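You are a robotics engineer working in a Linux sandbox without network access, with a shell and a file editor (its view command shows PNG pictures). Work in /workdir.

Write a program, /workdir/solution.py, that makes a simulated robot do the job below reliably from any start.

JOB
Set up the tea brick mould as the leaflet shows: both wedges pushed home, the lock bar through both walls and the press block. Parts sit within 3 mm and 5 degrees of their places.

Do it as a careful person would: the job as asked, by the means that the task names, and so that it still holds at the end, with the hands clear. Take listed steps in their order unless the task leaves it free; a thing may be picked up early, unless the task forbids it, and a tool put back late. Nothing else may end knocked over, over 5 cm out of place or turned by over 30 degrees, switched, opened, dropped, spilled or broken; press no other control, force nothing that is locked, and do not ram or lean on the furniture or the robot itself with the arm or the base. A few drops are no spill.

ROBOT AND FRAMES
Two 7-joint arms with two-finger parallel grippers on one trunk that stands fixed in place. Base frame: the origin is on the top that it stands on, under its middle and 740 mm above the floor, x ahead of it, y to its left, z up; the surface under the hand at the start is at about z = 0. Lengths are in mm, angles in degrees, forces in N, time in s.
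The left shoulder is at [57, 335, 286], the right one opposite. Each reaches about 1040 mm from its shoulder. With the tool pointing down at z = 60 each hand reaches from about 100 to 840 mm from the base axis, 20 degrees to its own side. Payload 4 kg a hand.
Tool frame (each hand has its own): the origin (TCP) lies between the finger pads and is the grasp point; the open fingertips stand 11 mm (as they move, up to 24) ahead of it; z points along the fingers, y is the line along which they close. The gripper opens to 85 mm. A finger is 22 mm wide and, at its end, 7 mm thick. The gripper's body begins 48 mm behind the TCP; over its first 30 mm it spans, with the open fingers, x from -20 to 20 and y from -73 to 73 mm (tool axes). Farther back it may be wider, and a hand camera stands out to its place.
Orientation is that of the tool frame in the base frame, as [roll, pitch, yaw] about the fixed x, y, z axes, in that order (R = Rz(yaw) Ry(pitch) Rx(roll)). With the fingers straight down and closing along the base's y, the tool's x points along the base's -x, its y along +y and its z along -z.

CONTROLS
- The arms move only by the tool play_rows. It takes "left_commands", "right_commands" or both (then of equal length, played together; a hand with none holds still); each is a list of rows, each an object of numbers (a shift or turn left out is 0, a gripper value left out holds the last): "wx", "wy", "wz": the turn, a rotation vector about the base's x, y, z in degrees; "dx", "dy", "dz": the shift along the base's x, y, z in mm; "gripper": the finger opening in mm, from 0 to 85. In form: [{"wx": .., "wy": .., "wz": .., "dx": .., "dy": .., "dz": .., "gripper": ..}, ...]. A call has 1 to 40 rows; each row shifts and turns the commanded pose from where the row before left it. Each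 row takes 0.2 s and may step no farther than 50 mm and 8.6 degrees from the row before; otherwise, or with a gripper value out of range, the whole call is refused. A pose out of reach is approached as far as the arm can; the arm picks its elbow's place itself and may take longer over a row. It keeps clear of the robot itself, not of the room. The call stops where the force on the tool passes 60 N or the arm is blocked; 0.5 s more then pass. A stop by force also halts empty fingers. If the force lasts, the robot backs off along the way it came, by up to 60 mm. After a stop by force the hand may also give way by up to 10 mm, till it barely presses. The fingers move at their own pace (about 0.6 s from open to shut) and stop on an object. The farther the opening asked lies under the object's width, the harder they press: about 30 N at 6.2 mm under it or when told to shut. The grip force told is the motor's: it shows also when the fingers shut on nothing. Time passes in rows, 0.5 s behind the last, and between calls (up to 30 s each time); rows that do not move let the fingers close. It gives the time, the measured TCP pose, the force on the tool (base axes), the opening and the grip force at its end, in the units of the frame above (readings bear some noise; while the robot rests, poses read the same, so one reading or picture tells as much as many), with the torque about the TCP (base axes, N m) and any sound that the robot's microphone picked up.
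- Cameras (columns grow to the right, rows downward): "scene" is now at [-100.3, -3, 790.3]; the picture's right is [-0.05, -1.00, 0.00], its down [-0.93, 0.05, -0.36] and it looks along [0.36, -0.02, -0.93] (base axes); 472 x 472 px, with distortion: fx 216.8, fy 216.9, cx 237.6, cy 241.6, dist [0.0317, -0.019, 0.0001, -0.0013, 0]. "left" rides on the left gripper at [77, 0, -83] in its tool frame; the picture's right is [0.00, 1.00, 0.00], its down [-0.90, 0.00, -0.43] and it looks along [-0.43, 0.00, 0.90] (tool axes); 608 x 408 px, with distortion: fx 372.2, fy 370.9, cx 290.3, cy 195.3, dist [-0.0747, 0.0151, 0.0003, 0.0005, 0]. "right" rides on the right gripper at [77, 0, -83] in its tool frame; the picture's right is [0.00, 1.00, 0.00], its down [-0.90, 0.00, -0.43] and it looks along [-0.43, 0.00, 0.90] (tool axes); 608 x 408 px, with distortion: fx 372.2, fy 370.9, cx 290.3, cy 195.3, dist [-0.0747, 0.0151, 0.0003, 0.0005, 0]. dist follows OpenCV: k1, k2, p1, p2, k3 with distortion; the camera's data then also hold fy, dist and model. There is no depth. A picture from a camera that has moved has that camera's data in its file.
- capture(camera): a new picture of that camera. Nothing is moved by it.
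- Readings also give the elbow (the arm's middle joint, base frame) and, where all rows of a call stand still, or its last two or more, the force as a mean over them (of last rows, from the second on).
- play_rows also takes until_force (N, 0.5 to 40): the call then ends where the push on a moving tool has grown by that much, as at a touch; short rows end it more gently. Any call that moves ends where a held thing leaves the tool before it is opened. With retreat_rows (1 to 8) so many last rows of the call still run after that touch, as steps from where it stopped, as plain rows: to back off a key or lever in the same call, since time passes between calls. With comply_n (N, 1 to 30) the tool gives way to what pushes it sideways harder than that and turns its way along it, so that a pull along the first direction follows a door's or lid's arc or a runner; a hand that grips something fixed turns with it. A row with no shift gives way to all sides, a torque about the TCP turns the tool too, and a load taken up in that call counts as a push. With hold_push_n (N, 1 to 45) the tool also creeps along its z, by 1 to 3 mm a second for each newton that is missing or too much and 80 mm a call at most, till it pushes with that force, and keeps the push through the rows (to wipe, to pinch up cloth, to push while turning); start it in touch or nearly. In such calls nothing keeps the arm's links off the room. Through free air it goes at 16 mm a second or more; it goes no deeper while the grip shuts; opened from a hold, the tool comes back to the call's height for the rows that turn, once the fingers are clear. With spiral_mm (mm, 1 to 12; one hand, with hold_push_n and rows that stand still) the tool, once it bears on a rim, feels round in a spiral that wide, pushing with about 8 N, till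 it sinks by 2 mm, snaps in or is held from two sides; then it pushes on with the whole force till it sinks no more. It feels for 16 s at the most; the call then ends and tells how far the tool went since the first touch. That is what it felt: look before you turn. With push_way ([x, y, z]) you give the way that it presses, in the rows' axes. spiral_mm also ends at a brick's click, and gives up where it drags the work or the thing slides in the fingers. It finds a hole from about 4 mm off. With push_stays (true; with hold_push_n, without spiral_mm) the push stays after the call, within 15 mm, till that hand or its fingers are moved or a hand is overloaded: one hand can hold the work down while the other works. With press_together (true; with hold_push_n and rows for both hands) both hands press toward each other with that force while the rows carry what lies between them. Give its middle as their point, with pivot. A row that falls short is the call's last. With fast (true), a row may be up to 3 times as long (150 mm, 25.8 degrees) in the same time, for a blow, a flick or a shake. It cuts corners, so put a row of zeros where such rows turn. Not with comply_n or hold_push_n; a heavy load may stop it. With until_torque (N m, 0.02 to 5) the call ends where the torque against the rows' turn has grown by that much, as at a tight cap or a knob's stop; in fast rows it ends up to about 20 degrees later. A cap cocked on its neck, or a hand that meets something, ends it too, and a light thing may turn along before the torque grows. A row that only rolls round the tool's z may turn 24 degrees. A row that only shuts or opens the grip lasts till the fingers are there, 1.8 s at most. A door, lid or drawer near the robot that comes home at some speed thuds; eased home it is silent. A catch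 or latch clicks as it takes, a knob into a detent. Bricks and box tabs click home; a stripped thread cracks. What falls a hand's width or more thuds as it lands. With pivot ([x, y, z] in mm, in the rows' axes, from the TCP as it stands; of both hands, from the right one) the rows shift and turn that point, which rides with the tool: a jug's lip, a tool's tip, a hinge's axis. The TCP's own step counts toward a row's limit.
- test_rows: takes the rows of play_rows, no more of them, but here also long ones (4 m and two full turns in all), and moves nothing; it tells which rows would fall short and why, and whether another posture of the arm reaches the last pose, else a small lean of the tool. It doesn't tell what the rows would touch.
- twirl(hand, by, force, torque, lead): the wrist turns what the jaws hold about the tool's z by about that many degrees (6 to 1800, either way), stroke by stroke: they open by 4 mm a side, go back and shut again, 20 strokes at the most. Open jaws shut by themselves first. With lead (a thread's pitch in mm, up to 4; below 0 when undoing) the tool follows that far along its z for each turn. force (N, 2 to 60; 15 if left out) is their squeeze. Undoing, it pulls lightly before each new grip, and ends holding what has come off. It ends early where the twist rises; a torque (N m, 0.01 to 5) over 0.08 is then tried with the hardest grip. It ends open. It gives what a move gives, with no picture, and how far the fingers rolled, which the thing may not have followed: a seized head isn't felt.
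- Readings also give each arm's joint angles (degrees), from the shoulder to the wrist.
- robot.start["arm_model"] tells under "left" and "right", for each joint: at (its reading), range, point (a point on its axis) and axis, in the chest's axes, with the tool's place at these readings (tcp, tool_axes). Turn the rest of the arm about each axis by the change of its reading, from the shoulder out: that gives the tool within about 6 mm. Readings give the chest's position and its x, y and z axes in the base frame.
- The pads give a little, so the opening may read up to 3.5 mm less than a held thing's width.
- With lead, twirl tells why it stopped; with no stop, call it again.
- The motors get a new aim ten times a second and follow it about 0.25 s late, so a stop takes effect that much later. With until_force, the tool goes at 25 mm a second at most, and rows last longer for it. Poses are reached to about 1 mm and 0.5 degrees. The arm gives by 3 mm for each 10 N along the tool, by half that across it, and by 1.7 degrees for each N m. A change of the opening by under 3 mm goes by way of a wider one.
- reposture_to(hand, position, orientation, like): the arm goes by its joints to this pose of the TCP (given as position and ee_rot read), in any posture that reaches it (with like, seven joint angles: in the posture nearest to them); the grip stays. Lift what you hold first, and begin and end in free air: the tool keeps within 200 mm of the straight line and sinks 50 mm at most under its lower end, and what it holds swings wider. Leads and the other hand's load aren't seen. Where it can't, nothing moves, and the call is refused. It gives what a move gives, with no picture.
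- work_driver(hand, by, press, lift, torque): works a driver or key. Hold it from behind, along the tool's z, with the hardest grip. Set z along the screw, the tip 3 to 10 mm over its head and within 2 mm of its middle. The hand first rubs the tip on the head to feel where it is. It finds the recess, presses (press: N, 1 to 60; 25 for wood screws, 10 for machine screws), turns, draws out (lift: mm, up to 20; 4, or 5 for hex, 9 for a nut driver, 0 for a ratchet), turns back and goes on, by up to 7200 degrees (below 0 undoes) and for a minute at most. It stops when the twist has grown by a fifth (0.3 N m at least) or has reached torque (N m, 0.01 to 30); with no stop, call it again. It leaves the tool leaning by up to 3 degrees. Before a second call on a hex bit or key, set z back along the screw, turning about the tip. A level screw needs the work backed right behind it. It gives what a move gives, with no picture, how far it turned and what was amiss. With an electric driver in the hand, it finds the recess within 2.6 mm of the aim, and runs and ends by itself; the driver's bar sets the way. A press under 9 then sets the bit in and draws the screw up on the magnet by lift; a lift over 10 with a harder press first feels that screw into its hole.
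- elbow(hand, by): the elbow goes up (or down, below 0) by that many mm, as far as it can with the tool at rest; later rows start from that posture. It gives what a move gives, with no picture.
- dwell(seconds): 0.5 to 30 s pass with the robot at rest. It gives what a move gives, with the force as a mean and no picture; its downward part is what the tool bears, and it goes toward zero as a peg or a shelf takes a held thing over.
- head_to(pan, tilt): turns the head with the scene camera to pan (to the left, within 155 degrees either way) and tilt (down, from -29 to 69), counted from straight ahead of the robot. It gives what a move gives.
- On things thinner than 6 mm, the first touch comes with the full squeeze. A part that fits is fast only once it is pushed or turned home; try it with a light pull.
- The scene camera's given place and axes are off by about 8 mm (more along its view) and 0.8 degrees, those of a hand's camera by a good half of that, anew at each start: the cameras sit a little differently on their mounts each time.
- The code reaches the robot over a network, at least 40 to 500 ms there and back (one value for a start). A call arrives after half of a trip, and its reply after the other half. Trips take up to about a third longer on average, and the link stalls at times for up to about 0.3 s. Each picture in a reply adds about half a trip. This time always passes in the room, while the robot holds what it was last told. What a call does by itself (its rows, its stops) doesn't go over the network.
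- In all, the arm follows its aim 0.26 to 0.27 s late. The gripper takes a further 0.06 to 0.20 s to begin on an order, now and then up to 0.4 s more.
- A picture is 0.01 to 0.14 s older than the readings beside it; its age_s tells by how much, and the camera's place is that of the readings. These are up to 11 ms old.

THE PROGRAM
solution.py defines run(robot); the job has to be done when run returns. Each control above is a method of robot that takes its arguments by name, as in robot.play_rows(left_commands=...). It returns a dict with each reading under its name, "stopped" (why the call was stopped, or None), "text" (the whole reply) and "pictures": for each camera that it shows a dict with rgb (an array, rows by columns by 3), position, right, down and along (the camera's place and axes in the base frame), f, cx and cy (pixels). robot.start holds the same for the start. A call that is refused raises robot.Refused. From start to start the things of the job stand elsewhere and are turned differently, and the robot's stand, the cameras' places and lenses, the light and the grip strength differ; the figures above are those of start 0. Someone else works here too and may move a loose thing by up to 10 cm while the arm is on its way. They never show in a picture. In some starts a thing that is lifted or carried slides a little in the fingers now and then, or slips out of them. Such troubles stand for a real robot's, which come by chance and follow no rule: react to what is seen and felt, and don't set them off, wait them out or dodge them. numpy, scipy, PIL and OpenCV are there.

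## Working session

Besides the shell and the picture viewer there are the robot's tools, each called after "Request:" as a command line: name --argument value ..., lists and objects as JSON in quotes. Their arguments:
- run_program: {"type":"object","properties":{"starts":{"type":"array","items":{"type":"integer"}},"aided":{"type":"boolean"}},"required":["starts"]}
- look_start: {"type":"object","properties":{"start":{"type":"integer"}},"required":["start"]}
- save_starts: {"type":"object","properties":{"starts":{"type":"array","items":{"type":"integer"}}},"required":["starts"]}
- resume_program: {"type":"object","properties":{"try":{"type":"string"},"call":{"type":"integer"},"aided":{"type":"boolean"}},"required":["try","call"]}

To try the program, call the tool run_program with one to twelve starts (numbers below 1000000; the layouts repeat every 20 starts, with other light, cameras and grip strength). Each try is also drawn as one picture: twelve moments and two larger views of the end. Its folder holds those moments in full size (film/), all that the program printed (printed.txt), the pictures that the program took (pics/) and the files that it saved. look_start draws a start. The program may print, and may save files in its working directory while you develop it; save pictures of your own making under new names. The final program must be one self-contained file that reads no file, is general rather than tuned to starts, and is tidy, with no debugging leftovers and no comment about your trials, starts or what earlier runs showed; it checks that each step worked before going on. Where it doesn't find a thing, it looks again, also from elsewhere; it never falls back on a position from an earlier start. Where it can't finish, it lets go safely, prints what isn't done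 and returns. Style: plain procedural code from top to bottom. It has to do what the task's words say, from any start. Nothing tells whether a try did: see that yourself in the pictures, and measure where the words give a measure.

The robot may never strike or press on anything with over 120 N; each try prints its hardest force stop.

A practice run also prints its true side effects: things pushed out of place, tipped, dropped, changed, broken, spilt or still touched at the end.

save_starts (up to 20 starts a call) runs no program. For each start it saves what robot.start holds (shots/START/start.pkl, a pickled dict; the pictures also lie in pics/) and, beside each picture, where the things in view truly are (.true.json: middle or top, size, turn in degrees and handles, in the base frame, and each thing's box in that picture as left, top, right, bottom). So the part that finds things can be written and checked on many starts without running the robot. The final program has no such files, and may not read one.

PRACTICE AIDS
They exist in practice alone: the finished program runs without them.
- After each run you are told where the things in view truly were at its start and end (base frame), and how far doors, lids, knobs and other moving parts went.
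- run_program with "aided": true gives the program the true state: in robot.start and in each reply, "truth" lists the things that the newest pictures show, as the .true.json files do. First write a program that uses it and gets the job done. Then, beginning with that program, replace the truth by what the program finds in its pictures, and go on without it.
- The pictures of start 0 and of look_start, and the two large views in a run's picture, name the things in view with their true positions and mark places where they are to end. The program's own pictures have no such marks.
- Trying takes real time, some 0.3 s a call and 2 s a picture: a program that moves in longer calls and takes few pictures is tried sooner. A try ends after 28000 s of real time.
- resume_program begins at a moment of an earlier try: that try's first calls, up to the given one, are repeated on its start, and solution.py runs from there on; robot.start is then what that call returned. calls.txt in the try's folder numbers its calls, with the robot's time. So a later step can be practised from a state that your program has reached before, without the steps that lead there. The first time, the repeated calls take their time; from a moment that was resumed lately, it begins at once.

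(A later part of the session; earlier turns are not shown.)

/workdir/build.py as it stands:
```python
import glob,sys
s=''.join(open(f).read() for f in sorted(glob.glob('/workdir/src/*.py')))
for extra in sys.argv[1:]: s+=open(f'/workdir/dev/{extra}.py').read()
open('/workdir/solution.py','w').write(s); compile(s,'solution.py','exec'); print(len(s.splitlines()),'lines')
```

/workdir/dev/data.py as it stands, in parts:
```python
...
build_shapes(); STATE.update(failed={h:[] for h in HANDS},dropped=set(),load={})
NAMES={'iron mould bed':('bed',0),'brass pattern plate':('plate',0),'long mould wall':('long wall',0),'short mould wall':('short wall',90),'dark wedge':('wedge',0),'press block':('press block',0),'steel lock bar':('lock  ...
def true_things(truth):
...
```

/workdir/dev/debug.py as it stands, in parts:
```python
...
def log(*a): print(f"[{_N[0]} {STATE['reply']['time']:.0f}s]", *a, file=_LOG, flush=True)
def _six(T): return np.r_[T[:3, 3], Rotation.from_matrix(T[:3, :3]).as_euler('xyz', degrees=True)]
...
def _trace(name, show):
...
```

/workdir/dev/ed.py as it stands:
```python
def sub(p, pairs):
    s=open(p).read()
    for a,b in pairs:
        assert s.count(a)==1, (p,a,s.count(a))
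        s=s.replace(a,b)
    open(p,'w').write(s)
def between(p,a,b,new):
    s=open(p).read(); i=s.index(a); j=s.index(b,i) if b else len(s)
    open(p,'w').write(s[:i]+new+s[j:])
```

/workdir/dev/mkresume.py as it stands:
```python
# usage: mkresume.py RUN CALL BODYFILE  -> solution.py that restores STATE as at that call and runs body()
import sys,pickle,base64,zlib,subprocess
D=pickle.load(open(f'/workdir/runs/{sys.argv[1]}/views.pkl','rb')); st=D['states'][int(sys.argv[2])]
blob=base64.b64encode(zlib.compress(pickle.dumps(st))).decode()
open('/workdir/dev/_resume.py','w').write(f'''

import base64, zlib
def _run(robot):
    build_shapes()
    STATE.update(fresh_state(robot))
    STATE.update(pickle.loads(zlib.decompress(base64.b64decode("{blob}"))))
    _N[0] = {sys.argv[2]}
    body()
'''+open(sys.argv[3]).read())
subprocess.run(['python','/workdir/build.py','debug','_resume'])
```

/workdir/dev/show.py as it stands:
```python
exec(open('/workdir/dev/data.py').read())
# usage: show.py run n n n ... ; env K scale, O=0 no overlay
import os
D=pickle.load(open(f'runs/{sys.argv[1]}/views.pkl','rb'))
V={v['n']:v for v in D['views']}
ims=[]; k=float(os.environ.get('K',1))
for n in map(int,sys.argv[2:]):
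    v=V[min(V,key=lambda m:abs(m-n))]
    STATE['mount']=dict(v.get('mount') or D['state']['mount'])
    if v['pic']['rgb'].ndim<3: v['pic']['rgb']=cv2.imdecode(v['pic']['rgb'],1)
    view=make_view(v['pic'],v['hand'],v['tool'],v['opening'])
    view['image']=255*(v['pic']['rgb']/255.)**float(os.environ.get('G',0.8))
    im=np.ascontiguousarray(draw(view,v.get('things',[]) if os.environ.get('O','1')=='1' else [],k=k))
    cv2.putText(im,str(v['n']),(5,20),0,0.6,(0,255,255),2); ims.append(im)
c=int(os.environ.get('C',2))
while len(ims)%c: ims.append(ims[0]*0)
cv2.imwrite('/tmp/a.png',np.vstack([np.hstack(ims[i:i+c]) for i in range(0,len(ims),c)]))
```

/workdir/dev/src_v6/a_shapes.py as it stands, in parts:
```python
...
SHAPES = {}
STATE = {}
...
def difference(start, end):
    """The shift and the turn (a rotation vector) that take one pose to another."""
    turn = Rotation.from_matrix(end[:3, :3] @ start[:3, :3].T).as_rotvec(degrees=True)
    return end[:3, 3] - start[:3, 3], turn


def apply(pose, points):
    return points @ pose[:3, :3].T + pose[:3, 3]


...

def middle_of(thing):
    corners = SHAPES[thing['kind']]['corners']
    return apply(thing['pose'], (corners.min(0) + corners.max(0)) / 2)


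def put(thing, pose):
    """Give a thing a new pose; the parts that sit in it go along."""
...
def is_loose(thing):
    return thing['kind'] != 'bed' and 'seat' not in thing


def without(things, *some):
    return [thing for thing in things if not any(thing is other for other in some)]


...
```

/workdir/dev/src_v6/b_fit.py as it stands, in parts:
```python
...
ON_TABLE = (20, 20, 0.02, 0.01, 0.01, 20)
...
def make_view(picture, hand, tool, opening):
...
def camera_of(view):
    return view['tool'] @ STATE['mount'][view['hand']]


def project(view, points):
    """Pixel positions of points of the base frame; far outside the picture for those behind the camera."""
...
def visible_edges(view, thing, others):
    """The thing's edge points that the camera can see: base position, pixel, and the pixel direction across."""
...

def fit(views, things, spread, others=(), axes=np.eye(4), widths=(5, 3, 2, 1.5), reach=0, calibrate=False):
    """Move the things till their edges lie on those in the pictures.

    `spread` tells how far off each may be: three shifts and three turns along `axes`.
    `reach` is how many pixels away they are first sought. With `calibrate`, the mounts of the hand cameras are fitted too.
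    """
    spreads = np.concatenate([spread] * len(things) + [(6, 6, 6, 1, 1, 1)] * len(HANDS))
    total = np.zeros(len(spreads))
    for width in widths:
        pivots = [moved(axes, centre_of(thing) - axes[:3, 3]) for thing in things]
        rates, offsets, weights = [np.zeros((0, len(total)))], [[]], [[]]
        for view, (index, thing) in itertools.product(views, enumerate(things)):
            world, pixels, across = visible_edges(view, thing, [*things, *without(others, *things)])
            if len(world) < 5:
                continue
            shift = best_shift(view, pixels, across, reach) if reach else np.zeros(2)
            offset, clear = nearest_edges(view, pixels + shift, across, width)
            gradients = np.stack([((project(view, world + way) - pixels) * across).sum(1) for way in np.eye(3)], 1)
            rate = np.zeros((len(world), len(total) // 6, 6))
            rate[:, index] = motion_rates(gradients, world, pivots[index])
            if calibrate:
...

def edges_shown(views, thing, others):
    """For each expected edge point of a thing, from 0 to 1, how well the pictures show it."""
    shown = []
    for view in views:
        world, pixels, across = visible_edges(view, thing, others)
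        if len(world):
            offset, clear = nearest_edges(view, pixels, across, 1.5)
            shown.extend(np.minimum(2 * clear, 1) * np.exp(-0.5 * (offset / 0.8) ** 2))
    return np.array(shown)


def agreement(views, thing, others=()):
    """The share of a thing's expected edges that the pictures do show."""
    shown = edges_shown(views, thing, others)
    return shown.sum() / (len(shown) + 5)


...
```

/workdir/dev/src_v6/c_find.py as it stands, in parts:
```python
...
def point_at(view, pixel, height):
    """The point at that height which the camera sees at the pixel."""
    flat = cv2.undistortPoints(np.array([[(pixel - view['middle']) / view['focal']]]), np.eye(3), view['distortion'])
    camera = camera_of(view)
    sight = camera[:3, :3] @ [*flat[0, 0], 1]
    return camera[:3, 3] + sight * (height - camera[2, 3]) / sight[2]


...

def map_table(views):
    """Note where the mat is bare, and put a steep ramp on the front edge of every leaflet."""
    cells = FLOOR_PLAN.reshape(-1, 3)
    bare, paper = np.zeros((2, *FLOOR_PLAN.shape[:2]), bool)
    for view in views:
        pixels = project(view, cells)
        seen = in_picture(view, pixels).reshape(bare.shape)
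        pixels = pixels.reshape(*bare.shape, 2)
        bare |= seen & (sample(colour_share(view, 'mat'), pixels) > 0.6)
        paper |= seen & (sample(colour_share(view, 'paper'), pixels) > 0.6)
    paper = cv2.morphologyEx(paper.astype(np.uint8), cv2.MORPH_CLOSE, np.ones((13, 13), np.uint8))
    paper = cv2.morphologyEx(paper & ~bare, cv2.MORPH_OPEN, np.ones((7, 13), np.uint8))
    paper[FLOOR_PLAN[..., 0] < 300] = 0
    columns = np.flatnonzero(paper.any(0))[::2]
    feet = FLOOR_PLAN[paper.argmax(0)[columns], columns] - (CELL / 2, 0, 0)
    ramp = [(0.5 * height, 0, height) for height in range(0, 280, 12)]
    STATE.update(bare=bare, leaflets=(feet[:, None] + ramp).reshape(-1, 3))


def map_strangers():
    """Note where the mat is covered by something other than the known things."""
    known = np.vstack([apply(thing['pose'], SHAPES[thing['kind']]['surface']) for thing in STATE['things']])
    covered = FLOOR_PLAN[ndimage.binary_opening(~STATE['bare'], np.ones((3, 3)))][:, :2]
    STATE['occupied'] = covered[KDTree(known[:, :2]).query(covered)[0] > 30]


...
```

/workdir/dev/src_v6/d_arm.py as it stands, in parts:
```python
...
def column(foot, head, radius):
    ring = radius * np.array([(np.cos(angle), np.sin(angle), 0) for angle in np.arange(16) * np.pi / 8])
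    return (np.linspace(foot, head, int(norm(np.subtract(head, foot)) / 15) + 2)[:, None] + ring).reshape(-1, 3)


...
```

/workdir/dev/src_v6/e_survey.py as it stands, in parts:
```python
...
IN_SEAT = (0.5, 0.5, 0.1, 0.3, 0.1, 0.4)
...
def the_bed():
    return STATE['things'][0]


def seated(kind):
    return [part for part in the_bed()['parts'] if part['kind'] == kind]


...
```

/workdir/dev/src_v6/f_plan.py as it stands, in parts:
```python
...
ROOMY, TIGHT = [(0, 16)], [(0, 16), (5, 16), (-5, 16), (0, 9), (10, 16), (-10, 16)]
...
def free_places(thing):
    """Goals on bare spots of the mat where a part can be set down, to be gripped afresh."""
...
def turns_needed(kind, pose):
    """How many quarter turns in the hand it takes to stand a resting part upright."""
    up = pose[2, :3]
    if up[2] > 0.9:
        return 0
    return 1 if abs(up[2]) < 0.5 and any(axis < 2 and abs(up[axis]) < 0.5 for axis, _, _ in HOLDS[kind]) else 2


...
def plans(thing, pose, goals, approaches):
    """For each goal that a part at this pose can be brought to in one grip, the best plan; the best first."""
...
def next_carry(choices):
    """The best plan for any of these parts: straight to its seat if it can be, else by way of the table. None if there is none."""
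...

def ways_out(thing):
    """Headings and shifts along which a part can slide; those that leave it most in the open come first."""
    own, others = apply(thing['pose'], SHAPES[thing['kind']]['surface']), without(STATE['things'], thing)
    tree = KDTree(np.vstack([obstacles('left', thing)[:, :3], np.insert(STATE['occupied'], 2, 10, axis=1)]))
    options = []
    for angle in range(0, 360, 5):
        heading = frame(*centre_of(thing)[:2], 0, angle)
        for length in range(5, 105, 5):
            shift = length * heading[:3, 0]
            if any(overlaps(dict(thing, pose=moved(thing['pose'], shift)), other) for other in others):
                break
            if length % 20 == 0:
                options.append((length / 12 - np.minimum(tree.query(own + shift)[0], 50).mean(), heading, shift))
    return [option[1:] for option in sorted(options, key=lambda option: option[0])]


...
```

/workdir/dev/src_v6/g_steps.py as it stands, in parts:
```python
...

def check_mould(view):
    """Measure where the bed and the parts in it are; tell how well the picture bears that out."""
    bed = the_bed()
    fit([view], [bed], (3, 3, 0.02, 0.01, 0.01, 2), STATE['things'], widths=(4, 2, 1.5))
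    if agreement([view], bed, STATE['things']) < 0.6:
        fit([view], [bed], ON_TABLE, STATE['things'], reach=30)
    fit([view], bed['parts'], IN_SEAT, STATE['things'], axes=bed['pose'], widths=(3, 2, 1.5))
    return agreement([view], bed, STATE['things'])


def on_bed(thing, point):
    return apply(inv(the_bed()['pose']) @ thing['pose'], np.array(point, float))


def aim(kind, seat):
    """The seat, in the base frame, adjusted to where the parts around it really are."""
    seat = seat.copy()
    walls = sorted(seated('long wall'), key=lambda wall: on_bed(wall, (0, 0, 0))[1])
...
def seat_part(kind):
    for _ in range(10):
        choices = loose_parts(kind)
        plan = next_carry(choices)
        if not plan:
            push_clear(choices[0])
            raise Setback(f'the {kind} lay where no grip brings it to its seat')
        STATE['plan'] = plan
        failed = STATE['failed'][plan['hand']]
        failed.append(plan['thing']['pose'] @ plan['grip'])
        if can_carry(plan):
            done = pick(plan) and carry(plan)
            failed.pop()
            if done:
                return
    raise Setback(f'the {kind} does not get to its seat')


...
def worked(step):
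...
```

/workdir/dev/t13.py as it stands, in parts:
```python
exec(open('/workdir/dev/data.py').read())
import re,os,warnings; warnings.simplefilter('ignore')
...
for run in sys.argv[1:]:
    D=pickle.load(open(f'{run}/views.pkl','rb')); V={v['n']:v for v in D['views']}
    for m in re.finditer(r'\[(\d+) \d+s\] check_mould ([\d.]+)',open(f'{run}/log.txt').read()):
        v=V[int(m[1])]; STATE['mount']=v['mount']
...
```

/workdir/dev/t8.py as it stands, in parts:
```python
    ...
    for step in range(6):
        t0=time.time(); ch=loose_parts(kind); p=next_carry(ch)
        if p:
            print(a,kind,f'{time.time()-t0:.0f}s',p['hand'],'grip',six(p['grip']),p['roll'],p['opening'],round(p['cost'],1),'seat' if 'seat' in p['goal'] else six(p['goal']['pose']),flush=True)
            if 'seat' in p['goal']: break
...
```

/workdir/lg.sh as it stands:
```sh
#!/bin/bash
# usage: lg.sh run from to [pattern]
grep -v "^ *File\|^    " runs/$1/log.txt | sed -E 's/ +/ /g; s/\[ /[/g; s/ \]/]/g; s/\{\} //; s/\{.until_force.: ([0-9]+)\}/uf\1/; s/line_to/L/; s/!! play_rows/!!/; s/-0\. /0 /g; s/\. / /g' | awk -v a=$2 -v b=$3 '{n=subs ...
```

```bash
cd /workdir && export OMP_NUM_THREADS=1 OPENBLAS_NUM_THREADS=1 && cat > dev/t14.py <<'E'
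exec(open('/workdir/dev/data.py').read())
import re,os,warnings,copy; warnings.simplefilter('ignore')
src=open('src/b_fit.py').read(); i=src.index('def fit('); j=src.index('def edges_shown')
s=src[i:j].replace('def fit(','def fit2(').replace("""        for view, (index, thing) in itertools.product(views, enumerate(things)):
            world, pixels, across = visible_edges(view, thing, [""","""        for view, (index, thing) in itertools.product(views, [(index, piece) for index, thing in enumerate(things) for piece in (thing, *thing.get('parts', ()))]):
            world, pixels, across = visible_edges(view, thing, [""")
exec(s)
def check2(view):
    bed = the_bed()
    fit2([view], [bed], (3, 3, 0.02, 0.01, 0.01, 2), STATE['things'], widths=(4, 2, 1.5))
    if agreement([view], bed, STATE['things']) < 0.6:
        fit2([view], [bed], ON_TABLE, STATE['things'], reach=30)
    fit([view], bed['parts'], IN_SEAT, STATE['things'], axes=bed['pose'], widths=(3, 2, 1.5))
    return agreement([view], bed, STATE['things'])
rows=[]
for run in sys.argv[1:]:
    D=pickle.load(open(f'{run}/views.pkl','rb')); V=[v for v in D['views'] if 'things' in v]; N={v['n']:i for i,v in enumerate(V)}
    for m in re.finditer(r'\[(\d+) \d+s\] check_mould ([\d.]+)',open(f'{run}/log.txt').read()):
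        k=N[int(m[1])]; v=V[k]; p=V[k-1]; STATE['mount']=v['mount']
        if len(p['things'])!=len(v['things']): continue
        view=make_view(dict(v['pic'],rgb=cv2.imdecode(v['pic']['rgb'],1)),v['hand'],v['tool'],v['opening'])
        n=len(visible_edges(view,v['things'][0],v['things'])[0])
        if n>80 and np.random.rand()>0.15: continue
        out=[]
        for f in (check_mould,check2):
            T=copy.deepcopy([a if a['placed'] and b['placed'] else b for a,b in zip(p['things'],v['things'])]); T[0]['parts']=[t for t,a in zip(T[1:],p['things'][1:]) if t['placed'] and a['placed']]; STATE['things']=T
            s=f(view); d=np.concatenate(difference(p['things'][0]['pose'],T[0]['pose']))
            out.append((s,np.mean([agreement([view],t,T) for t in T[0]['parts'] if t['kind']=='long wall'] or [0]),d[[0,1,5]]))
        rows.append((n,os.path.basename(run),int(m[1]),out))
rows.sort(key=lambda r:r[0])
for r in rows: print(r[0],r[1],r[2],*[f'{o[0]:.2f} {o[1]:.2f} {o[2]}' for o in r[3]],sep=' | ')
E
python dev/t14.py runs/029_start9[2389] runs/032_start12[2359] runs/027_start8[23] | cut -c1-140
```

```text
15 | 032_start123 | 234 | 0.42 0.40 [-0.07  0.98  1.72] | 0.51 0.40 [ 0.47  0.06 -0.08]
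15 | 032_start123 | 306 | 0.63 0.20 [ 0.36 -0.3  -0.66] | 0.54 0.41 [-0.43  0.78  1.69]
15 | 032_start123 | 321 | 0.60 0.41 [-0.01  1.18  1.56] | 0.64 0.41 [0.15 0.15 0.02]
15 | 027_start83 | 290 | 0.75 0.41 [ 0.01 -0.   -0.14] | 0.74 0.41 [-0.11 -0.09 -0.28]
16 | 027_start83 | 305 | 0.76 0.42 [-0.04  0.18 -0.13] | 0.74 0.42 [ 0.54  0.23 -0.14]
28 | 032_start123 | 309 | 0.70 0.38 [ 0.03 -0.04  0.21] | 0.68 0.38 [-1.11  0.22  1.14]
28 | 027_start83 | 293 | 0.84 0.38 [ 0.05 -0.09  0.14] | 0.80 0.38 [ 0.08 -0.05  0.08]
30 | 027_start82 | 196 | 0.83 0.38 [-0.02  0.18  0.27] | 0.80 0.38 [-0.06  0.16  0.05]
31 | 032_start122 | 198 | 0.85 0.40 [-0.09  0.2  -0.07] | 0.67 0.40 [ 0.17  0.07 -0.18]
35 | 032_start122 | 210 | 0.84 0.41 [ 0.46 -0.02 -0.02] | 0.82 0.41 [ 0.24 -0.05  0.05]
39 | 027_start82 | 208 | 0.84 0.44 [ 0.31 -0.1  -0.08] | 0.83 0.44 [ 0.24 -0.05 -0.05]
40 | 029_start93 | 273 | 0.80 0.42 [ 0.01 -0.09  0.02] | 0.79 0.42 [-0.42  0.04 -0.  ]
42 | 032_start129 | 167 | 0.86 0.42 [-0.13 -0.01 -0.21] | 0.85 0.42 [-0.1  -0.04 -0.14]
43 | 029_start92 | 170 | 0.80 0.42 [-0.03  0.16  0.1 ] | 0.79 0.43 [-0.23  0.13 -0.02]
44 | 029_start99 | 215 | 0.89 0.40 [-0.01  0.05  0.06] | 0.88 0.40 [-0.22 -0.33  0.04]
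45 | 029_start92 | 199 | 0.90 0.43 [ 0.02 -0.42 -0.3 ] | 0.86 0.43 [-0.11 -0.42 -0.02]
45 | 032_start122 | 195 | 0.71 0.38 [-0.52 -0.35  0.04] | 0.70 0.38 [-0.46  0.2  -0.09]
45 | 027_start82 | 193 | 0.86 0.44 [-0.59 -0.23 -0.28] | 0.56 0.44 [0.15 0.01 0.1 ]
47 | 032_start125 | 200 | 0.78 0.75 [ 0.02  0.27 -0.05] | 0.78 0.75 [-0.35  0.24 -0.03]
59 | 029_start98 | 391 | 0.84 0.79 [-0.27 -0.23  0.16] | 0.78 0.79 [-0.05 -0.14  0.02]
60 | 027_start83 | 178 | 0.86 0.87 [-0.05  0.5   0.15] | 0.82 0.88 [ 0.01  0.78 -0.  ]
61 | 032_start122 | 141 | 0.85 0.79 [-0.04  0.55  0.02] | 0.82 0.80 [0.16 0.51 0.09]
72 | 029_start99 | 212 | 0.91 0.61 [ 0.17  0.39 -0.15] | 0.88 0.66 [0.05 0.25 0.  ]
74 | 029_start92 | 213 | 0.88 0.44 [-0.28  0.34 -0.03] | 0.87 0.44 [-0.01  0.35  0.04]
74 | 027_start83 | 231 | 0.86 0.87 [-0.05 -0.09  0.08] | 0.87 0.87 [ 0.04 -0.1   0.04]
77 | 032_start122 | 144 | 0.77 0.84 [-0.36 -0.44 -0.16] | 0.76 0.84 [-0.23 -0.45  0.02]
80 | 032_start129 | 181 | 0.82 0.71 [0.64 0.04 0.26] | 0.76 0.80 [ 0.55 -0.33 -0.01]
83 | 032_start129 | 248 | 0.81 0.00 [-0.14  0.43  0.07] | 0.81 0.00 [-0.1   0.42  0.07]
84 | 032_start122 | 247 | 0.79 0.00 [ 0.52 -0.26  0.12] | 0.79 0.00 [ 0.52 -0.26  0.1 ]
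96 | 029_start93 | 334 | 0.90 0.37 [-0.08 -0.13  0.01] | 0.60 0.38 [ 0.58 -0.18  0.03]
108 | 032_start122 | 96 | 0.74 0.78 [ 0.32 -0.25 -0.1 ] | 0.55 0.78 [-0.12 -0.4  -0.06]
111 | 029_start93 | 287 | 0.91 0.87 [-0.36  0.16 -0.09] | 0.89 0.87 [-0.25  0.05 -0.11]
121 | 029_start98 | 95 | 0.89 0.74 [-0.19  0.1   0.08] | 0.88 0.74 [-0.08  0.15  0.01]
122 | 032_start123 | 175 | 0.82 0.86 [-0.79  0.02 -0.2 ] | 0.78 0.86 [-0.67 -0.14  0.06]
122 | 027_start83 | 249 | 0.88 0.85 [-0.27  0.08 -0.1 ] | 0.66 0.85 [-0.43  0.57  0.01]
124 | 027_start83 | 242 | 0.86 0.87 [0.09 0.02 0.03] | 0.87 0.87 [ 0.02 -0.02 -0.01]
142 | 029_start92 | 196 | 0.83 0.72 [ 0.68 -0.28  0.31] | 0.78 0.79 [ 0.53 -0.39  0.05]
148 | 032_start125 | 243 | 0.92 0.77 [ 0.26  0.   -0.08] | 0.91 0.76 [ 0.16  0.09 -0.07]
150 | 032_start129 | 228 | 0.87 0.81 [ 0.25  0.04 -0.02] | 0.86 0.81 [ 0.16  0.06 -0.03]
164 | 032_start125 | 96 | 0.85 0.78 [ 0.16 -0.1  -0.02] | 0.82 0.79 [ 0.07 -0.16 -0.04]
169 | 029_start93 | 305 | 0.93 0.76 [-0.86  0.29 -0.01] | 0.93 0.76 [-0.86  0.21  0.01]
172 | 032_start129 | 91 | 0.86 0.86 [ 0.02 -0.03 -0.03] | 0.84 0.86 [-0.03 -0.13 -0.12]
177 | 027_start82 | 228 | 0.89 0.80 [-0.24 -0.11 -0.07] | 0.87 0.80 [-0.18 -0.2  -0.03]
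181 | 027_start83 | 424 | 0.86 0.84 [ 0.05 -0.06  0.05] | 0.86 0.84 [ 0.08 -0.06  0.03]
187 | 029_start98 | 101 | 0.88 0.80 [ 0.18  0.19 -0.07] | 0.87 0.80 [0.08 0.16 0.05]
221 | 029_start92 | 238 | 0.92 0.68 [0.13 0.19 0.02] | 0.91 0.68 [0.11 0.1  0.05]
231 | 032_start125 | 102 | 0.82 0.83 [-0.02  0.34  0.11] | 0.82 0.83 [0.08 0.36 0.11]
255 | 027_start82 | 138 | 0.79 0.84 [-0.42 -0.06  0.18] | 0.76 0.84 [-0.23  0.03  0.04]
270 | 032_start125 | 171 | 0.79 0.46 [0.02 0.49 0.03] | 0.79 0.46 [0.02 0.5  0.03]
274 | 032_start123 | 208 | 0.78 0.75 [ 0.07  0.22 -0.08] | 0.77 0.78 [ 0.2   0.32 -0.09]
276 | 029_start98 | 289 | 0.75 0.72 [-0.03  0.44  0.  ] | 0.74 0.72 [-0.09  0.49  0.03]
287 | 029_start99 | 186 | 0.83 0.45 [ 0.02 -0.12 -0.05] | 0.84 0.45 [ 0.05 -0.1  -0.05]
292 | 032_start125 | 185 | 0.87 0.80 [-0.04 -0.42  0.08] | 0.86 0.80 [ 0.01 -0.37  0.09]
296 | 032_start129 | 50 | 0.71 0.00 [0.05 0.18 0.  ] | 0.71 0.00 [0.05 0.18 0.  ]
300 | 029_start93 | 131 | 0.76 0.00 [ 0.06  0.19 -0.  ] | 0.76 0.00 [ 0.06  0.19 -0.  ]
302 | 029_start99 | 200 | 0.89 0.77 [0.42 0.27 0.1 ] | 0.89 0.77 [0.39 0.26 0.09]
326 | 027_start83 | 162 | 0.86 0.00 [-0.28  0.36 -0.07] | 0.86 0.00 [-0.28  0.3  -0.07]
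360 | 029_start92 | 136 | 0.83 0.89 [ 0.12  0.04 -0.01] | 0.82 0.89 [ 0.14  0.05 -0.11]
362 | 032_start129 | 74 | 0.87 0.00 [0.14 0.09 0.03] | 0.86 0.00 [0.11 0.05 0.02]
377 | 027_start82 | 121 | 0.85 0.83 [ 0.11 -0.12  0.06] | 0.82 0.83 [ 0.06  0.01 -0.05]
378 | 029_start93 | 204 | 0.81 0.87 [ 0.26 -0.11 -0.05] | 0.81 0.87 [ 0.25 -0.14 -0.12]
382 | 029_start93 | 193 | 0.81 0.86 [-0.07 -0.12  0.05] | 0.81 0.85 [-0.06 -0.1   0.11]
383 | 032_start122 | 117 | 0.79 0.85 [-0.27  0.16  0.27] | 0.73 0.86 [-0.44  0.07  0.23]
384 | 032_start129 | 119 | 0.80 0.85 [-0.14 -0.19 -0.03] | 0.80 0.85 [-0.12 -0.15 -0.02]
385 | 027_start82 | 46 | 0.81 0.00 [0.06 0.2  0.05] | 0.81 0.00 [0.06 0.2  0.05]
390 | 029_start93 | 128 | 0.83 0.00 [-0.22 -0.45  0.09] | 0.83 0.00 [-0.22 -0.45  0.09]
410 | 029_start99 | 88 | 0.85 0.00 [0.12 0.13 0.01] | 0.85 0.00 [ 0.12  0.14 -0.  ]
478 | 032_start125 | 78 | 0.89 0.00 [-0.13 -0.14  0.04] | 0.89 0.00 [-0.16 -0.1   0.03]
530 | 029_start98 | 56 | 0.83 0.00 [-0.13  0.27 -0.02] | 0.83 0.00 [-0.13  0.27 -0.02]
```

```bash
cd /workdir && export OMP_NUM_THREADS=1 OPENBLAS_NUM_THREADS=1 && cat > /tmp/e2.py <<'E'
exec(open('dev/ed.py').read())
import re,glob
sub('src/a_shapes.py',[("""def middle_of(thing):
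    corners = SHAPES[thing['kind']]['corners']
    return apply(thing['pose'], (corners.min(0) + corners.max(0)) / 2)
""","""def surface_of(thing):
    return apply(thing['pose'], SHAPES[thing['kind']]['surface'])
""")])
for f in glob.glob('src/[b-g]*.py'):
    s=open(f).read(); s=s.replace("apply(thing['pose'], SHAPES[thing['kind']]['surface'])","surface_of(thing)"); open(f,'w').write(s)
open('dev/debug.py','a').write('''
def middle_of(thing):
    corners = SHAPES[thing['kind']]['corners']
    return apply(thing['pose'], (corners.min(0) + corners.max(0)) / 2)
_trace('carry_aside', lambda p, t: f"==== ASIDE " + (f"{p['thing']['kind']} {p['hand']} grip {_six(p['grip'])} to {_six(p['goal']['pose'])}" if p else 'none'))
''')
sub('src/f_plan.py',[("""def ways_out(thing):""","""def carry_aside(thing):
    \"\"\"A plan that takes the loose part which hems this one in the most to a free place. None if there is none.\"\"\"
    footprint = KDTree(surface_of(thing)[:, :2])

    def room(other):
        points = surface_of(other)
        return (footprint.query(points[:, :2])[0] - points[:, 2]).min()

    for other in sorted((other for other in without(STATE['things'], thing) if is_loose(other) and room(other) < 15), key=room):
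        goals = [dict(goal, cost=goal['cost'] + 3 * turns_needed(other['kind'], goal['pose']))
                 for goal in free_places(other) if footprint.query(goal['pose'][:2, 3])[0] > 150]
        if plan := next(plans(other, other['pose'], goals, TIGHT), None):
            return plan
    return None


def ways_out(thing):""")])
sub('src/g_steps.py',[("plan = next_carry(choices)\n","plan = next_carry(choices) or carry_aside(choices[0])\n")])
between('src/g_steps.py',"def check_mould(view):","def on_bed(",'''def check_mould(view):
    """Measure where the bed and the parts in it are; tell how well the picture bears that out.

    Where only slivers of the bed are in view, it keeps its pose and the long walls speak for it.
    """
    bed, things = the_bed(), STATE['things']
    witnesses = seated('long wall')
    if len(visible_edges(view, bed, things)[0]) > 25:
        witnesses = [bed]
        fit([view], [bed], (3, 3, 0.02, 0.01, 0.01, 2), things, widths=(4, 2, 1.5))
        if agreement([view], bed, things) < 0.6:
            fit([view], [bed], ON_TABLE, things, reach=30)
    fit([view], bed['parts'], IN_SEAT, things, axes=bed['pose'], widths=(3, 2, 1.5))
    return max((agreement([view], thing, things) for thing in witnesses), default=0)


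''')
sub('dev/t8.py',[("p=next_carry(ch)\n","p=next_carry(ch) or carry_aside(ch[0])\n"),("print(a,kind,f'{time.time()-t0:.0f}s',p['hand']","print(a,p['thing']['kind'],f'{time.time()-t0:.0f}s',p['hand']")])
E
python /tmp/e2.py; grep -n "middle_of" src/*.py; python dev/t8.py 032_start120:198 032_start120:479; python dev/t14.py runs/032_start123 runs/027_start83 | head -6; cat dev/one_part.py
```

```text
032_start120:198 long wall 42s right grip [ -0.   0.  69. 180.   0. 180.] 0 30.8 -0.8 [ 470. -325.   -0.    0.    0.   60.]
032_start120:198 short wall 24s left grip [  0.   0.  40. 180.  -0. 180.] 0 27.9 -0.7 [365. 395.  -0.   0.   0.  60.]
032_start120:198 plate 22s no plan; push 12s ('left', array([ 332., -120.,   29.,  180.,  -20.,   10.]), array([25.,  4.,  0.]), False) from [ 385. -111.    6.]
032_start120:198 plate 23s no plan; push 8s ('left', array([377., -32.,  28., 180., -40., -70.]), array([  9., -23.,   0.]), False) from [ 405. -107.    6.]
032_start120:198 plate 19s no plan; push 9s ('right', array([ 406., -192.,   33.,  180.,   20.,  -95.]), array([ 2., 25.,  0.]), False) from [ 411. -126.    6.]
032_start120:198 plate 18s no plan; push 5s ('left', array([407., -31.,  28., 180., -40., -85.]), array([  4., -45.,   0.]), False) from [ 413. -106.    6.]
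032_start120:479 long wall 28s right grip [  0.   0.  69. 180.  -0. 180.] 0 30.8 -0.8 [ 470. -325.   -0.    0.    0.   60.]
032_start120:479 short wall 19s left grip [ -0.   0.  40. 180.   0. 180.] 0 27.9 -0.7 [365. 395.  -0.   0.   0.  60.]
032_start120:479 plate 19s no plan; push 8s ('left', array([336., -67.,  32., 180., -40., -30.]), array([ 22., -13.,   0.]), False) from [ 396. -102.    6.]
032_start120:479 plate 22s no plan; push 6s ('left', array([407., -38.,  28., 180., -40., -85.]), array([  2., -25.,   0.]), False) from [ 413. -112.    6.]
032_start120:479 plate 19s no plan; push 10s ('right', array([ 415., -198.,   29., -180.,   20.,  -90.]), array([ 0., 25.,  0.]), False) from [ 415. -132.    6.]
032_start120:479 plate 20s no plan; push 6s ('left', array([409., -38.,  28., 180., -40., -85.]), array([  2., -25.,   0.]), False) from [ 415. -112.    6.]
15 | 032_start123 | 234 | 0.80 0.40 [0. 0. 0.] | 0.51 0.40 [ 0.47  0.06 -0.08]
15 | 032_start123 | 306 | 0.81 0.41 [0. 0. 0.] | 0.54 0.41 [-0.43  0.78  1.69]
15 | 032_start123 | 321 | 0.82 0.41 [0. 0. 0.] | 0.64 0.41 [0.15 0.15 0.02]
15 | 027_start83 | 290 | 0.82 0.41 [0. 0. 0.] | 0.74 0.41 [-0.11 -0.09 -0.28]
16 | 027_start83 | 305 | 0.84 0.42 [0. 0. 0.] | 0.74 0.42 [ 0.54  0.23 -0.14]
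28 | 032_start123 | 309 | 0.70 0.38 [ 0.03 -0.04  0.21] | 0.68 0.38 [-1.11  0.22  1.14]
def body():
    before = parts_done()
    ok = worked(lambda: seat_part(next_kind()))
    def again():
        free_hands(); look_again()
        if parts_done() == before: seat_part(next_kind())
    for _ in range(4):
        ok = ok or worked(again)
    worked(park_hands)
```

```bash
cd /workdir && export OMP_NUM_THREADS=1 OPENBLAS_NUM_THREADS=1 && cat > dev/t15.py <<'E'
exec(open('/workdir/dev/data.py').read())
ims=[]
for a in sys.argv[1:]:
    run,_,n=a.partition(':')
    D=pickle.load(open(f'/workdir/runs/{run}/views.pkl','rb')); STATE.update(D['states'][int(n)] if n else D['state'])
    im=cv2.resize((STATE['bare']*120+60).astype(np.uint8),None,fx=5,fy=5,interpolation=cv2.INTER_NEAREST); im=cv2.cvtColor(im,cv2.COLOR_GRAY2BGR)
    def dot(p,c): cv2.circle(im,(int(p[1]+1000+2),int(p[0]+100+2)),1,c,-1)
    for p in STATE['leaflets'][STATE['leaflets'][:,2]<1]: dot(p,(0,0,255))
    for t in STATE['things']:
        for p in surface_of(t): dot(p,(0,200,0))
    ims.append(im[250:750,500:1500][::-1,::-1])
    L=STATE['leaflets']; print(L[(L[:,2]<1)&(abs(L[:,1]+80)<120),:2].T)
cv2.imwrite('/tmp/a.png',np.vstack(ims))
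E
python dev/t15.py 032_start120:31 032_start120:198
```

```text
[[ 447.5  447.5  447.5  447.5  447.5  447.5  447.5  447.5  447.5  447.5  447.5  447.5  447.5  447.5  447.5  447.5  447.5  447.5  447.5]
 [-145.  -135.  -125.  -115.  -105.   -95.   -85.   -75.   -65.   -55.   -45.   -35.   -25.   -15.    -5.     5.    15.    25.    35. ]]
[[ 372.5  372.5  372.5  372.5  372.5  372.5  372.5  372.5  447.5  447.5  447.5  447.5  447.5  447.5  447.5  447.5  447.5  447.5  447.5]
 [-150.  -140.  -130.  -120.  -110.  -100.   -90.   -80.   -70.   -60.   -50.   -40.   -30.   -20.   -10.     0.    10.    20.    30. ]]
```

View /tmp/a.png

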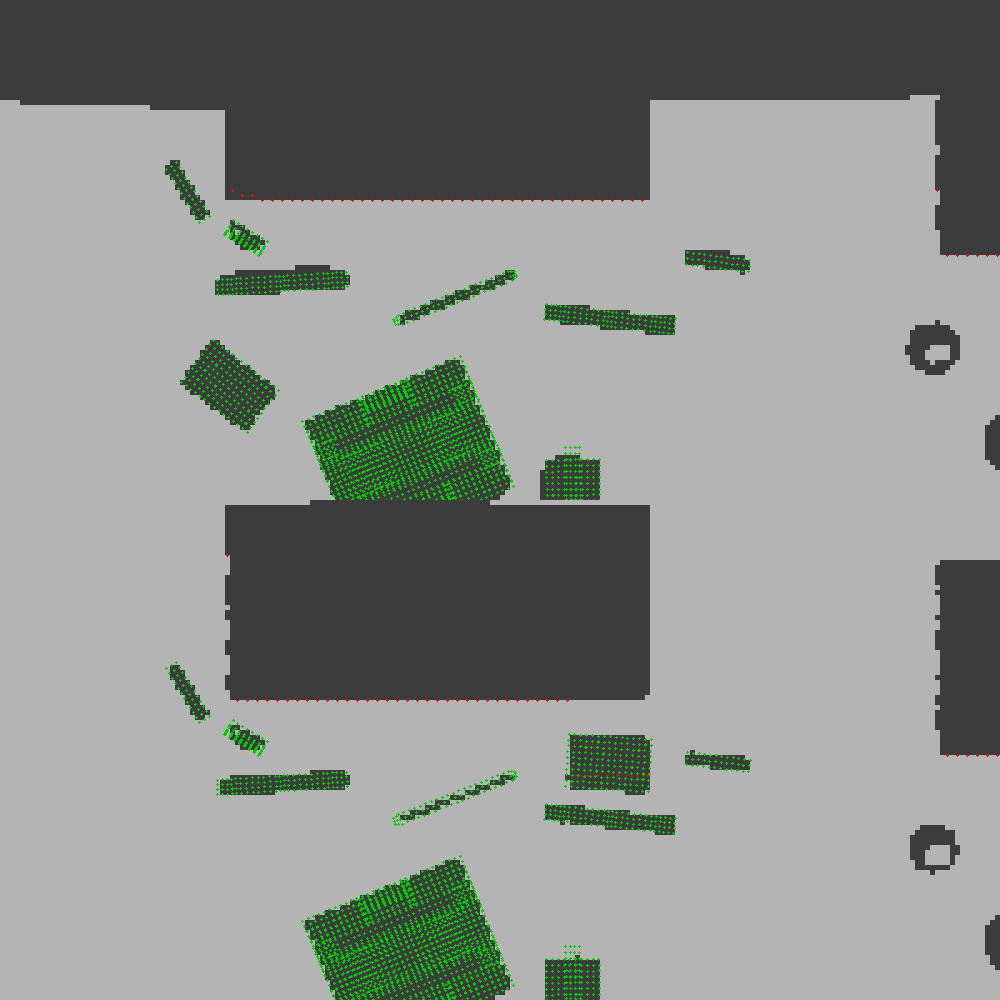

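```bash
cd /workdir && export OMP_NUM_THREADS=1 OPENBLAS_NUM_THREADS=1 && cat > /tmp/e3.py <<'E'
exec(open('dev/ed.py').read())
sub('src/c_find.py',[("""    paper = cv2.morphologyEx(paper.astype(np.uint8), cv2.MORPH_CLOSE, np.ones((13, 13), np.uint8))
    paper = cv2.morphologyEx(paper & ~bare, cv2.MORPH_OPEN, np.ones((7, 13), np.uint8))
""","""    wider_than_a_part = ndimage.binary_opening(~bare, np.ones((15, 15)))
    paper = cv2.morphologyEx(paper.astype(np.uint8), cv2.MORPH_CLOSE, np.ones((13, 13), np.uint8))
    paper = cv2.morphologyEx(paper & wider_than_a_part, cv2.MORPH_OPEN, np.ones((7, 13), np.uint8))
""")])
E
python /tmp/e3.py; cat > dev/t16.py <<'E'
exec(open('/workdir/dev/data.py').read())
import warnings; warnings.simplefilter('ignore')
s=open('dev/src_v6/c_find.py').read(); exec(s[s.index('def map_table'):s.index('def map_strangers')].replace('def map_table','def old_table'))
def feet(): L=STATE['leaflets']; return L[L[:,2]<1,:2]
for a in sys.argv[1:]:
    run,_,n=a.partition(':'); n=int(n or 0)
    D=pickle.load(open(f'/workdir/runs/{run}/views.pkl','rb')); STATE['mount']=D['state']['mount']
    V=[v for v in D['views'] if v['tool'][2,3]>400 and n<=v['n']<n+40]
    views=[make_view(dict(v['pic'],rgb=cv2.imdecode(v['pic']['rgb'],1)),v['hand'],v['tool'],v['opening']) for v in V]
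    old_table(views); a0=feet(); map_table(views); a1=feet()
    d=KDTree(a1).query(a0)[0]; d1=KDTree(a0).query(a1)[0]
    print(a,len(views),len(a0),len(a1),'lost',a0[d>8].round().tolist(),'new',a1[d1>8].round().tolist(),flush=True)
E
python dev/t16.py 032_start120:148 $(cd runs; ls -d 032_start* 029_start*)
```

```text
032_start120:148 14 110 109 lost [[412.0, -440.0], [378.0, -145.0], [378.0, -135.0], [378.0, -125.0], [378.0, -115.0], [378.0, -105.0], [378.0, -95.0], [378.0, -85.0], [378.0, -75.0]] new [[452.0, -150.0], [448.0, -140.0], [448.0, -130.0], [448.0, -120.0], [448.0, -110.0], [448.0, -100.0], [448.0, -90.0], [448.0, -80.0]]
029_start90 4 93 93 lost [] new []
029_start91 4 94 94 lost [] new []
029_start92 4 94 94 lost [] new []
029_start93 4 93 93 lost [] new []
029_start94 4 60 60 lost [[298.0, -875.0], [298.0, -865.0], [298.0, -855.0], [298.0, -845.0], [298.0, -835.0], [298.0, -825.0], [298.0, -815.0], [298.0, -805.0], [298.0, -795.0], [298.0, -785.0]] new [[442.0, -875.0], [442.0, -865.0], [442.0, -855.0], [442.0, -845.0], [442.0, -835.0], [442.0, -825.0], [442.0, -815.0], [442.0, -805.0], [442.0, -795.0], [442.0, -785.0]]
029_start95 4 90 90 lost [] new []
029_start96 4 84 84 lost [[298.0, -795.0], [298.0, -785.0], [298.0, -775.0], [298.0, -765.0], [298.0, -755.0], [298.0, -745.0], [298.0, -735.0]] new [[442.0, -795.0], [442.0, -785.0], [442.0, -775.0], [442.0, -765.0], [442.0, -755.0], [442.0, -745.0], [442.0, -735.0]]
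029_start97 4 95 95 lost [[298.0, -750.0], [298.0, -740.0], [298.0, -730.0], [298.0, -720.0], [298.0, -710.0], [298.0, -700.0], [298.0, -690.0], [472.0, 135.0]] new [[442.0, -750.0], [442.0, -740.0], [442.0, -730.0], [442.0, -720.0], [442.0, -710.0], [442.0, -700.0], [442.0, -690.0]]
029_start98 4 94 94 lost [] new []
029_start99 7 109 105 lost [[608.0, -235.0], [592.0, -225.0], [578.0, -215.0], [522.0, 355.0]] new []
032_start120 4 96 96 lost [] new []
032_start121 4 94 94 lost [] new []
032_start122 4 86 86 lost [] new []
032_start123 7 98 98 lost [] new []
032_start124 4 93 93 lost [] new []
032_start125 4 82 82 lost [] new []
032_start126 4 93 93 lost [[298.0, -800.0], [298.0, -790.0], [298.0, -780.0], [298.0, -770.0], [298.0, -760.0], [298.0, -750.0], [298.0, -740.0]] new [[442.0, -800.0], [442.0, -790.0], [442.0, -780.0], [442.0, -770.0], [442.0, -760.0], [442.0, -750.0], [442.0, -740.0]]
032_start127 4 98 98 lost [] new []
032_start128 4 93 93 lost [] new []
032_start129 4 93 93 lost [] new []
```

```bash
cd /workdir && cat > dev/rest.py <<'E'
def body():
    for _ in range(6):
        if worked(build_mould):
            print('set up'); break
    worked(park_hands)
E
python dev/mkresume.py 032_start120 198 dev/rest.py
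```

```text
1830 lines
```

Request:
resume_program --try "032_start120" --call 198 --aided true

```text
start 120: the program ran to its end; ended at 1787 s after 365 calls; force stops 0; side effects: none; picture: runs/033_start120/film.png
truly, at the start (base frame, mm): iron mould bed middle [194.0, 90.0, 19.0], turned 112.0 degrees; brass pattern plate middle [262.0, 268.0, 6.0], turned 53.0 degrees; long mould wall middle [364.0, 216.0, 36.0], turned -86.0 degrees; short mould wall middle [455.0, 310.0, 18.0], turned -59.0 degrees; dark wedge middle [410.0, 252.0, 19.0], turned 59.0 degrees; long mould wall middle [329.0, -112.0, 36.0], turned -96.0 degrees; short mould wall middle [386.0, -220.0, 18.0], turned 173.0 degrees; dark wedge middle [86.0, -236.0, 19.0], turned -134.0 degrees; press block middle [147.0, -75.0, 31.0], turned -179.0 degrees; steel lock bar middle [350.0, 43.0, 5.0], turned -158.0 degrees; brick mould leaflet middle [544.0, 60.0, 133.0], turned -90.0 degrees
truly, at the end (base frame, mm): iron mould bed middle [194.0, 90.0, 19.0], turned 112.0 degrees; brass pattern plate middle [194.0, 90.0, 21.0], turned -68.0 degrees; long mould wall middle [226.0, 103.0, 46.0], turned -68.0 degrees; short mould wall middle [176.0, 134.0, 36.0], turned 113.0 degrees; dark wedge middle [148.0, 70.0, 37.0], turned 112.0 degrees; long mould wall middle [162.0, 76.0, 46.0], turned 113.0 degrees; short mould wall middle [212.0, 45.0, 36.0], turned -67.0 degrees; dark wedge middle [241.0, 109.0, 37.0], turned -68.0 degrees; press block middle [194.0, 90.0, 71.0], turned 112.0 degrees; steel lock bar middle [193.0, 90.0, 66.0], turned -67.0 degrees; leaf basket middle [310.0, -780.0, 27.0], turned -90.0 degrees; glass flask middle [245.0, -650.0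, 60.0], turned -90.0 degrees; tea flask leaflet middle [489.0, -650.0, 133.0], turned -90.0 degrees; bamboo flask cap middle [325.0, -535.0, 17.0], turned -90.0 degrees; grip sleeve middle [205.0, -515.0, 28.0], turned -90.0 degrees
Setback: the fingers met something on their way to the press block
set up
```

```bash
cd /workdir; W=230 ./lg.sh 033_start120 0 999 "next_carry|ASIDE|SETBACK|push_clear|!! rep" ; n=$(grep "pick SETBACK" runs/033_start120/log.txt | sed -E 's/^\[([0-9]+).*/\1/'); W=230 ./lg.sh 033_start120 $((n-12)) $((n+3))
```

```text
[254 904s] next_carry ==== NO PLAN plate[385 -110.8 0.3 -0.3 0.1 -93.7]
[254 904s] carry_aside ==== ASIDE long wall right grip [0 0 68.7 180 0 180.] to [470.3 -325.2 -0.2 0 0 60.]
[273 991s] next_carry ==== plate right grip [0 0 24.8 180 0.1 180.] roll 0 op 68 cost 0.3 seat 0
[295 1045s] next_carry ==== long wall right grip [0 0 68.7 180 0 180.] roll 0 op 31 cost -1.0 seat 0
[315 1092s] next_carry ==== long wall right grip [0 0 68.7 180 0 180.] roll 0 op 31 cost -1.0 seat 0
[338 1144s] next_carry ==== short wall left grip [0 0 39.7 180 0 180.] roll 0 op 28 cost -1.0 seat 0
[373 1228s] next_carry ==== short wall right grip [-3.3 0 43.5 180 -10 0.] roll -5 op 28 cost 1.3 seat 0
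[400 1351s] next_carry ==== wedge right grip [0 8 46.9 180 0 90.] roll 0 op 56 cost 0.6 seat 0
[429 1416s] next_carry ==== wedge left grip [-9.4 0 39.3 180 40 180.] roll 0 op 32 cost 3.1 stage [395.6 -293.9 -0.2 0 0 -30.]
[451 1491s] next_carry ==== wedge right grip [0 8 46.9 180 0 90.] roll 0 op 56 cost 0.6 seat 0
[484 1569s] next_carry ==== press block left grip [0 0 62.7 180 0 180.] roll 0 op 30 cost -0.4 seat 0
[492 1596s] pick SETBACK the fingers met something on their way to the press block
[508 1643s] next_carry ==== press block right grip [0 0 62.7 180 0 180.] roll 0 op 30 cost -1.1 seat 0
[536 1713s] next_carry ==== lock bar right grip [-20 0 26.7 180 0 180.] roll 0 op 26 cost 1.5 seat 0
[480 1562s] L (2,) uf28 err [1.4 0.2 13.2 -0.1 -0.1 0.] F [-1.5, -8.2, 26.0] op 0.0
[481 1564s] L (3,) err [1.1 0.1 -4.8 0 -0.2 0.] F [1.8, -6.1, 16.1] op 0.0
[482 1564s] !! touch [1.1, 0.2, 0.8] []
[482 1565s] L (1,) uf4 err [1.3 -0.1 3.4 0.1 -0.2 -0.1] F [1.1, 0.2, 0.8] op 0.0
[483 1569s] L (5,) uf12 err [-0.1 0.2 -0.7 0 0 0.1] F [0.3, 0.1, 0.4] op 0.0
[484 1569s] check_mould 0.88 bed [194 89.7 112.5] sh[0.2 0.5 0 0 0 0.6] we[-0.1 0.2 0 0 0 -0.]
[484 1569s] carry True
[484 1569s] next_carry ==== press block left grip [0 0 62.7 180 0 180.] roll 0 op 30 cost -0.4 seat 0
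[485 1573s] L () err [-0.3 -0.8 0.9 0 0 0.] F [-0.2, -0.4, 0.3] op 0.0
[486 1580s] travel right [300 -760 380 180 0 -60.] dq 1
[487 1581s] set_fingers 29.7 -> 29.4 grip 0.1 F [-0.3, 0.4, 0.4]
[489 1591s] L () err [0.8 -0.1 -0.2 0.1 -0.3 -0.1] F [-0.7, 0.2, -0.6] op 29.4
[489 1591s] travel left [147.3 -75 140.5 180 0 -179.5] dq 1
[490 1591s] fit_either_way press block 0.83 [147.4 -74.9 -0.2 0 0 0.6]
[491 1593s] L (5,) uf6 err [0.3 0.4 -0.5 0 0.2 0.3] F [0.1, 0.8, 0.0] op 29.4
[492 1593s] !! touch [-0.2, 0.0, 1.0] []
[492 1596s] L (5,) uf6 err [0.5 -0.8 18.9 0.1 0.2 0.3] F [-0.2, 0.0, 1.0] op 29.4
[492 1596s] pick SETBACK the fingers met something on their way to the press block
[493 1597s] set_fingers 36.4 -> 36.4 grip 0.0 F [-0.2, 0.8, 0.6]
[494 1601s] L (5,) uf12 err [-1 0.5 0.9 -0.1 0 0.] F [-0.8, 1.1, -0.4] op 36.4
[495 1603s] set_fingers 7.0 -> 7.8 grip 0.0 F [0.1, 1.5, -0.1]
```

```bash
cd /workdir && export OMP_NUM_THREADS=1 OPENBLAS_NUM_THREADS=1 && cp -r src dev/src_v7 && python build.py && python dev/show.py 033_start120 490 513; grep -n "^ *49[0-3]\b" runs/033_start120/calls.txt | cut -c1-200; sed -n 1,3p runs/033_start120/calls.txt | cut -c1-200; grep -c "press block left grip \[ *0. *0. *62.7 180. *0. *180" runs/*_start{0,20,60,80,100}/log.txt 2>/dev/null | grep -v ":0"
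```

```text
1737 lines
490:490 1591.1 s capture
491:491 1592.9 s play_rows
492:492 1595.6 s play_rows
493:493 1597.1 s play_rows
1 1.8 s play_rows
2 3.2 s play_rows
3 14.2 s reposture_to
```

View /tmp/a.png

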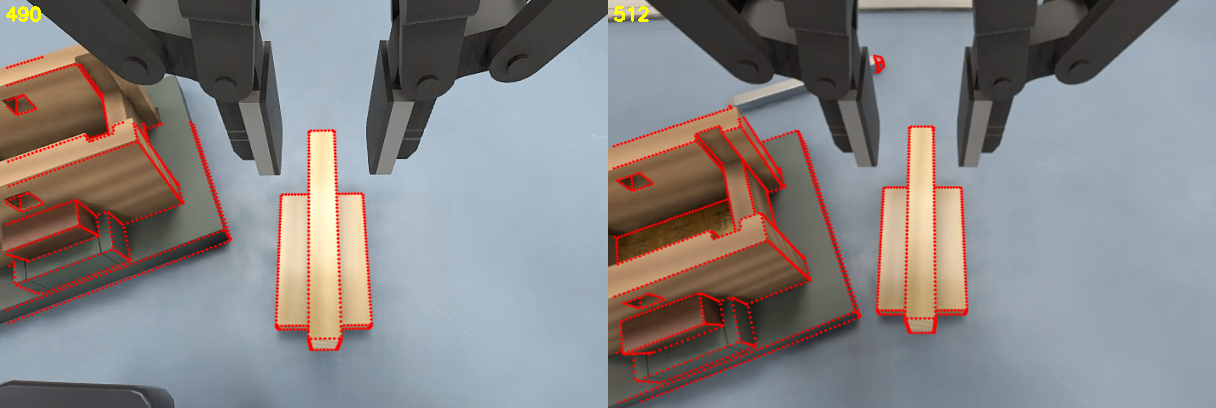

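```bash
cd /workdir && export OMP_NUM_THREADS=1 OPENBLAS_NUM_THREADS=1 && cat > dev/t17.py <<'E'
exec(open('/workdir/dev/data.py').read())
import warnings; warnings.simplefilter('ignore')
D=pickle.load(open('runs/033_start120/views.pkl','rb')); STATE['mount']=D['state']['mount']
def mk(v): return make_view(dict(v['pic'],rgb=cv2.imdecode(v['pic']['rgb'],1)),v['hand'],v['tool'],v['opening'])
v=mk([v for v in D['views'] if v['n']==490][0]); print(camera_of(v)[:3,3])
for z in (0,50,100,130,160,190): print(z,point_at(v,np.array([608-172,408-397.]),z),point_at(v,np.array([608-10,408-381.]),z))
pts=np.vstack([column((0,0,0),(0,0,110),50),column((0,0,110),(-130,0,790),22)])
c=[]
for run in ('033_start120','032_start120','032_start127','032_start124','032_start123'):
    D=pickle.load(open(f'runs/{run}/views.pkl','rb')); STATE['mount']=D['state']['mount']
    for w in D['views']:
        cam=w['tool']@STATE['mount'][w['hand']]; l=apply(inv(cam),np.array([[0,0,100.]]))[0]
        if l[2]>0 and abs(l[0]/l[2])<0.7 and abs(l[1]/l[2])<0.42: c.append((l[2],run,w,dict(STATE['mount'])))
c.sort(key=lambda a:a[0]); print([(round(a[0]),a[1],a[2]['n']) for a in c])
ims=[]
for _,run,w,m in [c[int(i)] for i in np.linspace(0,len(c)-1,4)]:
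    STATE['mount']=m; view=mk(w); im=np.ascontiguousarray(np.clip(255*(view['image']/255)**0.7,0,255).astype(np.uint8)[:,:,::-1])
    for q in project(view,pts): cv2.circle(im,tuple(q.astype(int)),1,(0,0,255),-1)
    ims.append(im)
cv2.imwrite('/tmp/a.png',np.vstack([np.hstack(ims[:2]),np.hstack(ims[2:])]))
E
python dev/t17.py
```

```text
[ 74.1  -74.05 222.83]
0 [68.91  8.59  0.  ] [ 73.82 106.13   0.  ]
50 [70.08 -9.95 50.  ] [73.88 65.7  50.  ]
100 [ 71.24 -28.5  100.  ] [ 73.94  25.27 100.  ]
130 [ 71.94 -39.62 130.  ] [ 73.98   1.01 130.  ]
160 [ 72.64 -50.75 160.  ] [ 74.02 -23.25 160.  ]
190 [ 73.33 -61.88 190.  ] [ 74.05 -47.51 190.  ]
[(439, '032_start120', 375), (451, '033_start120', 232), (452, '032_start120', 173), (452, '032_start120', 454), (452, '032_start120', 82), (452, '032_start120', 251), (452, '032_start120', 323), (453, '032_start120', 382)]
```

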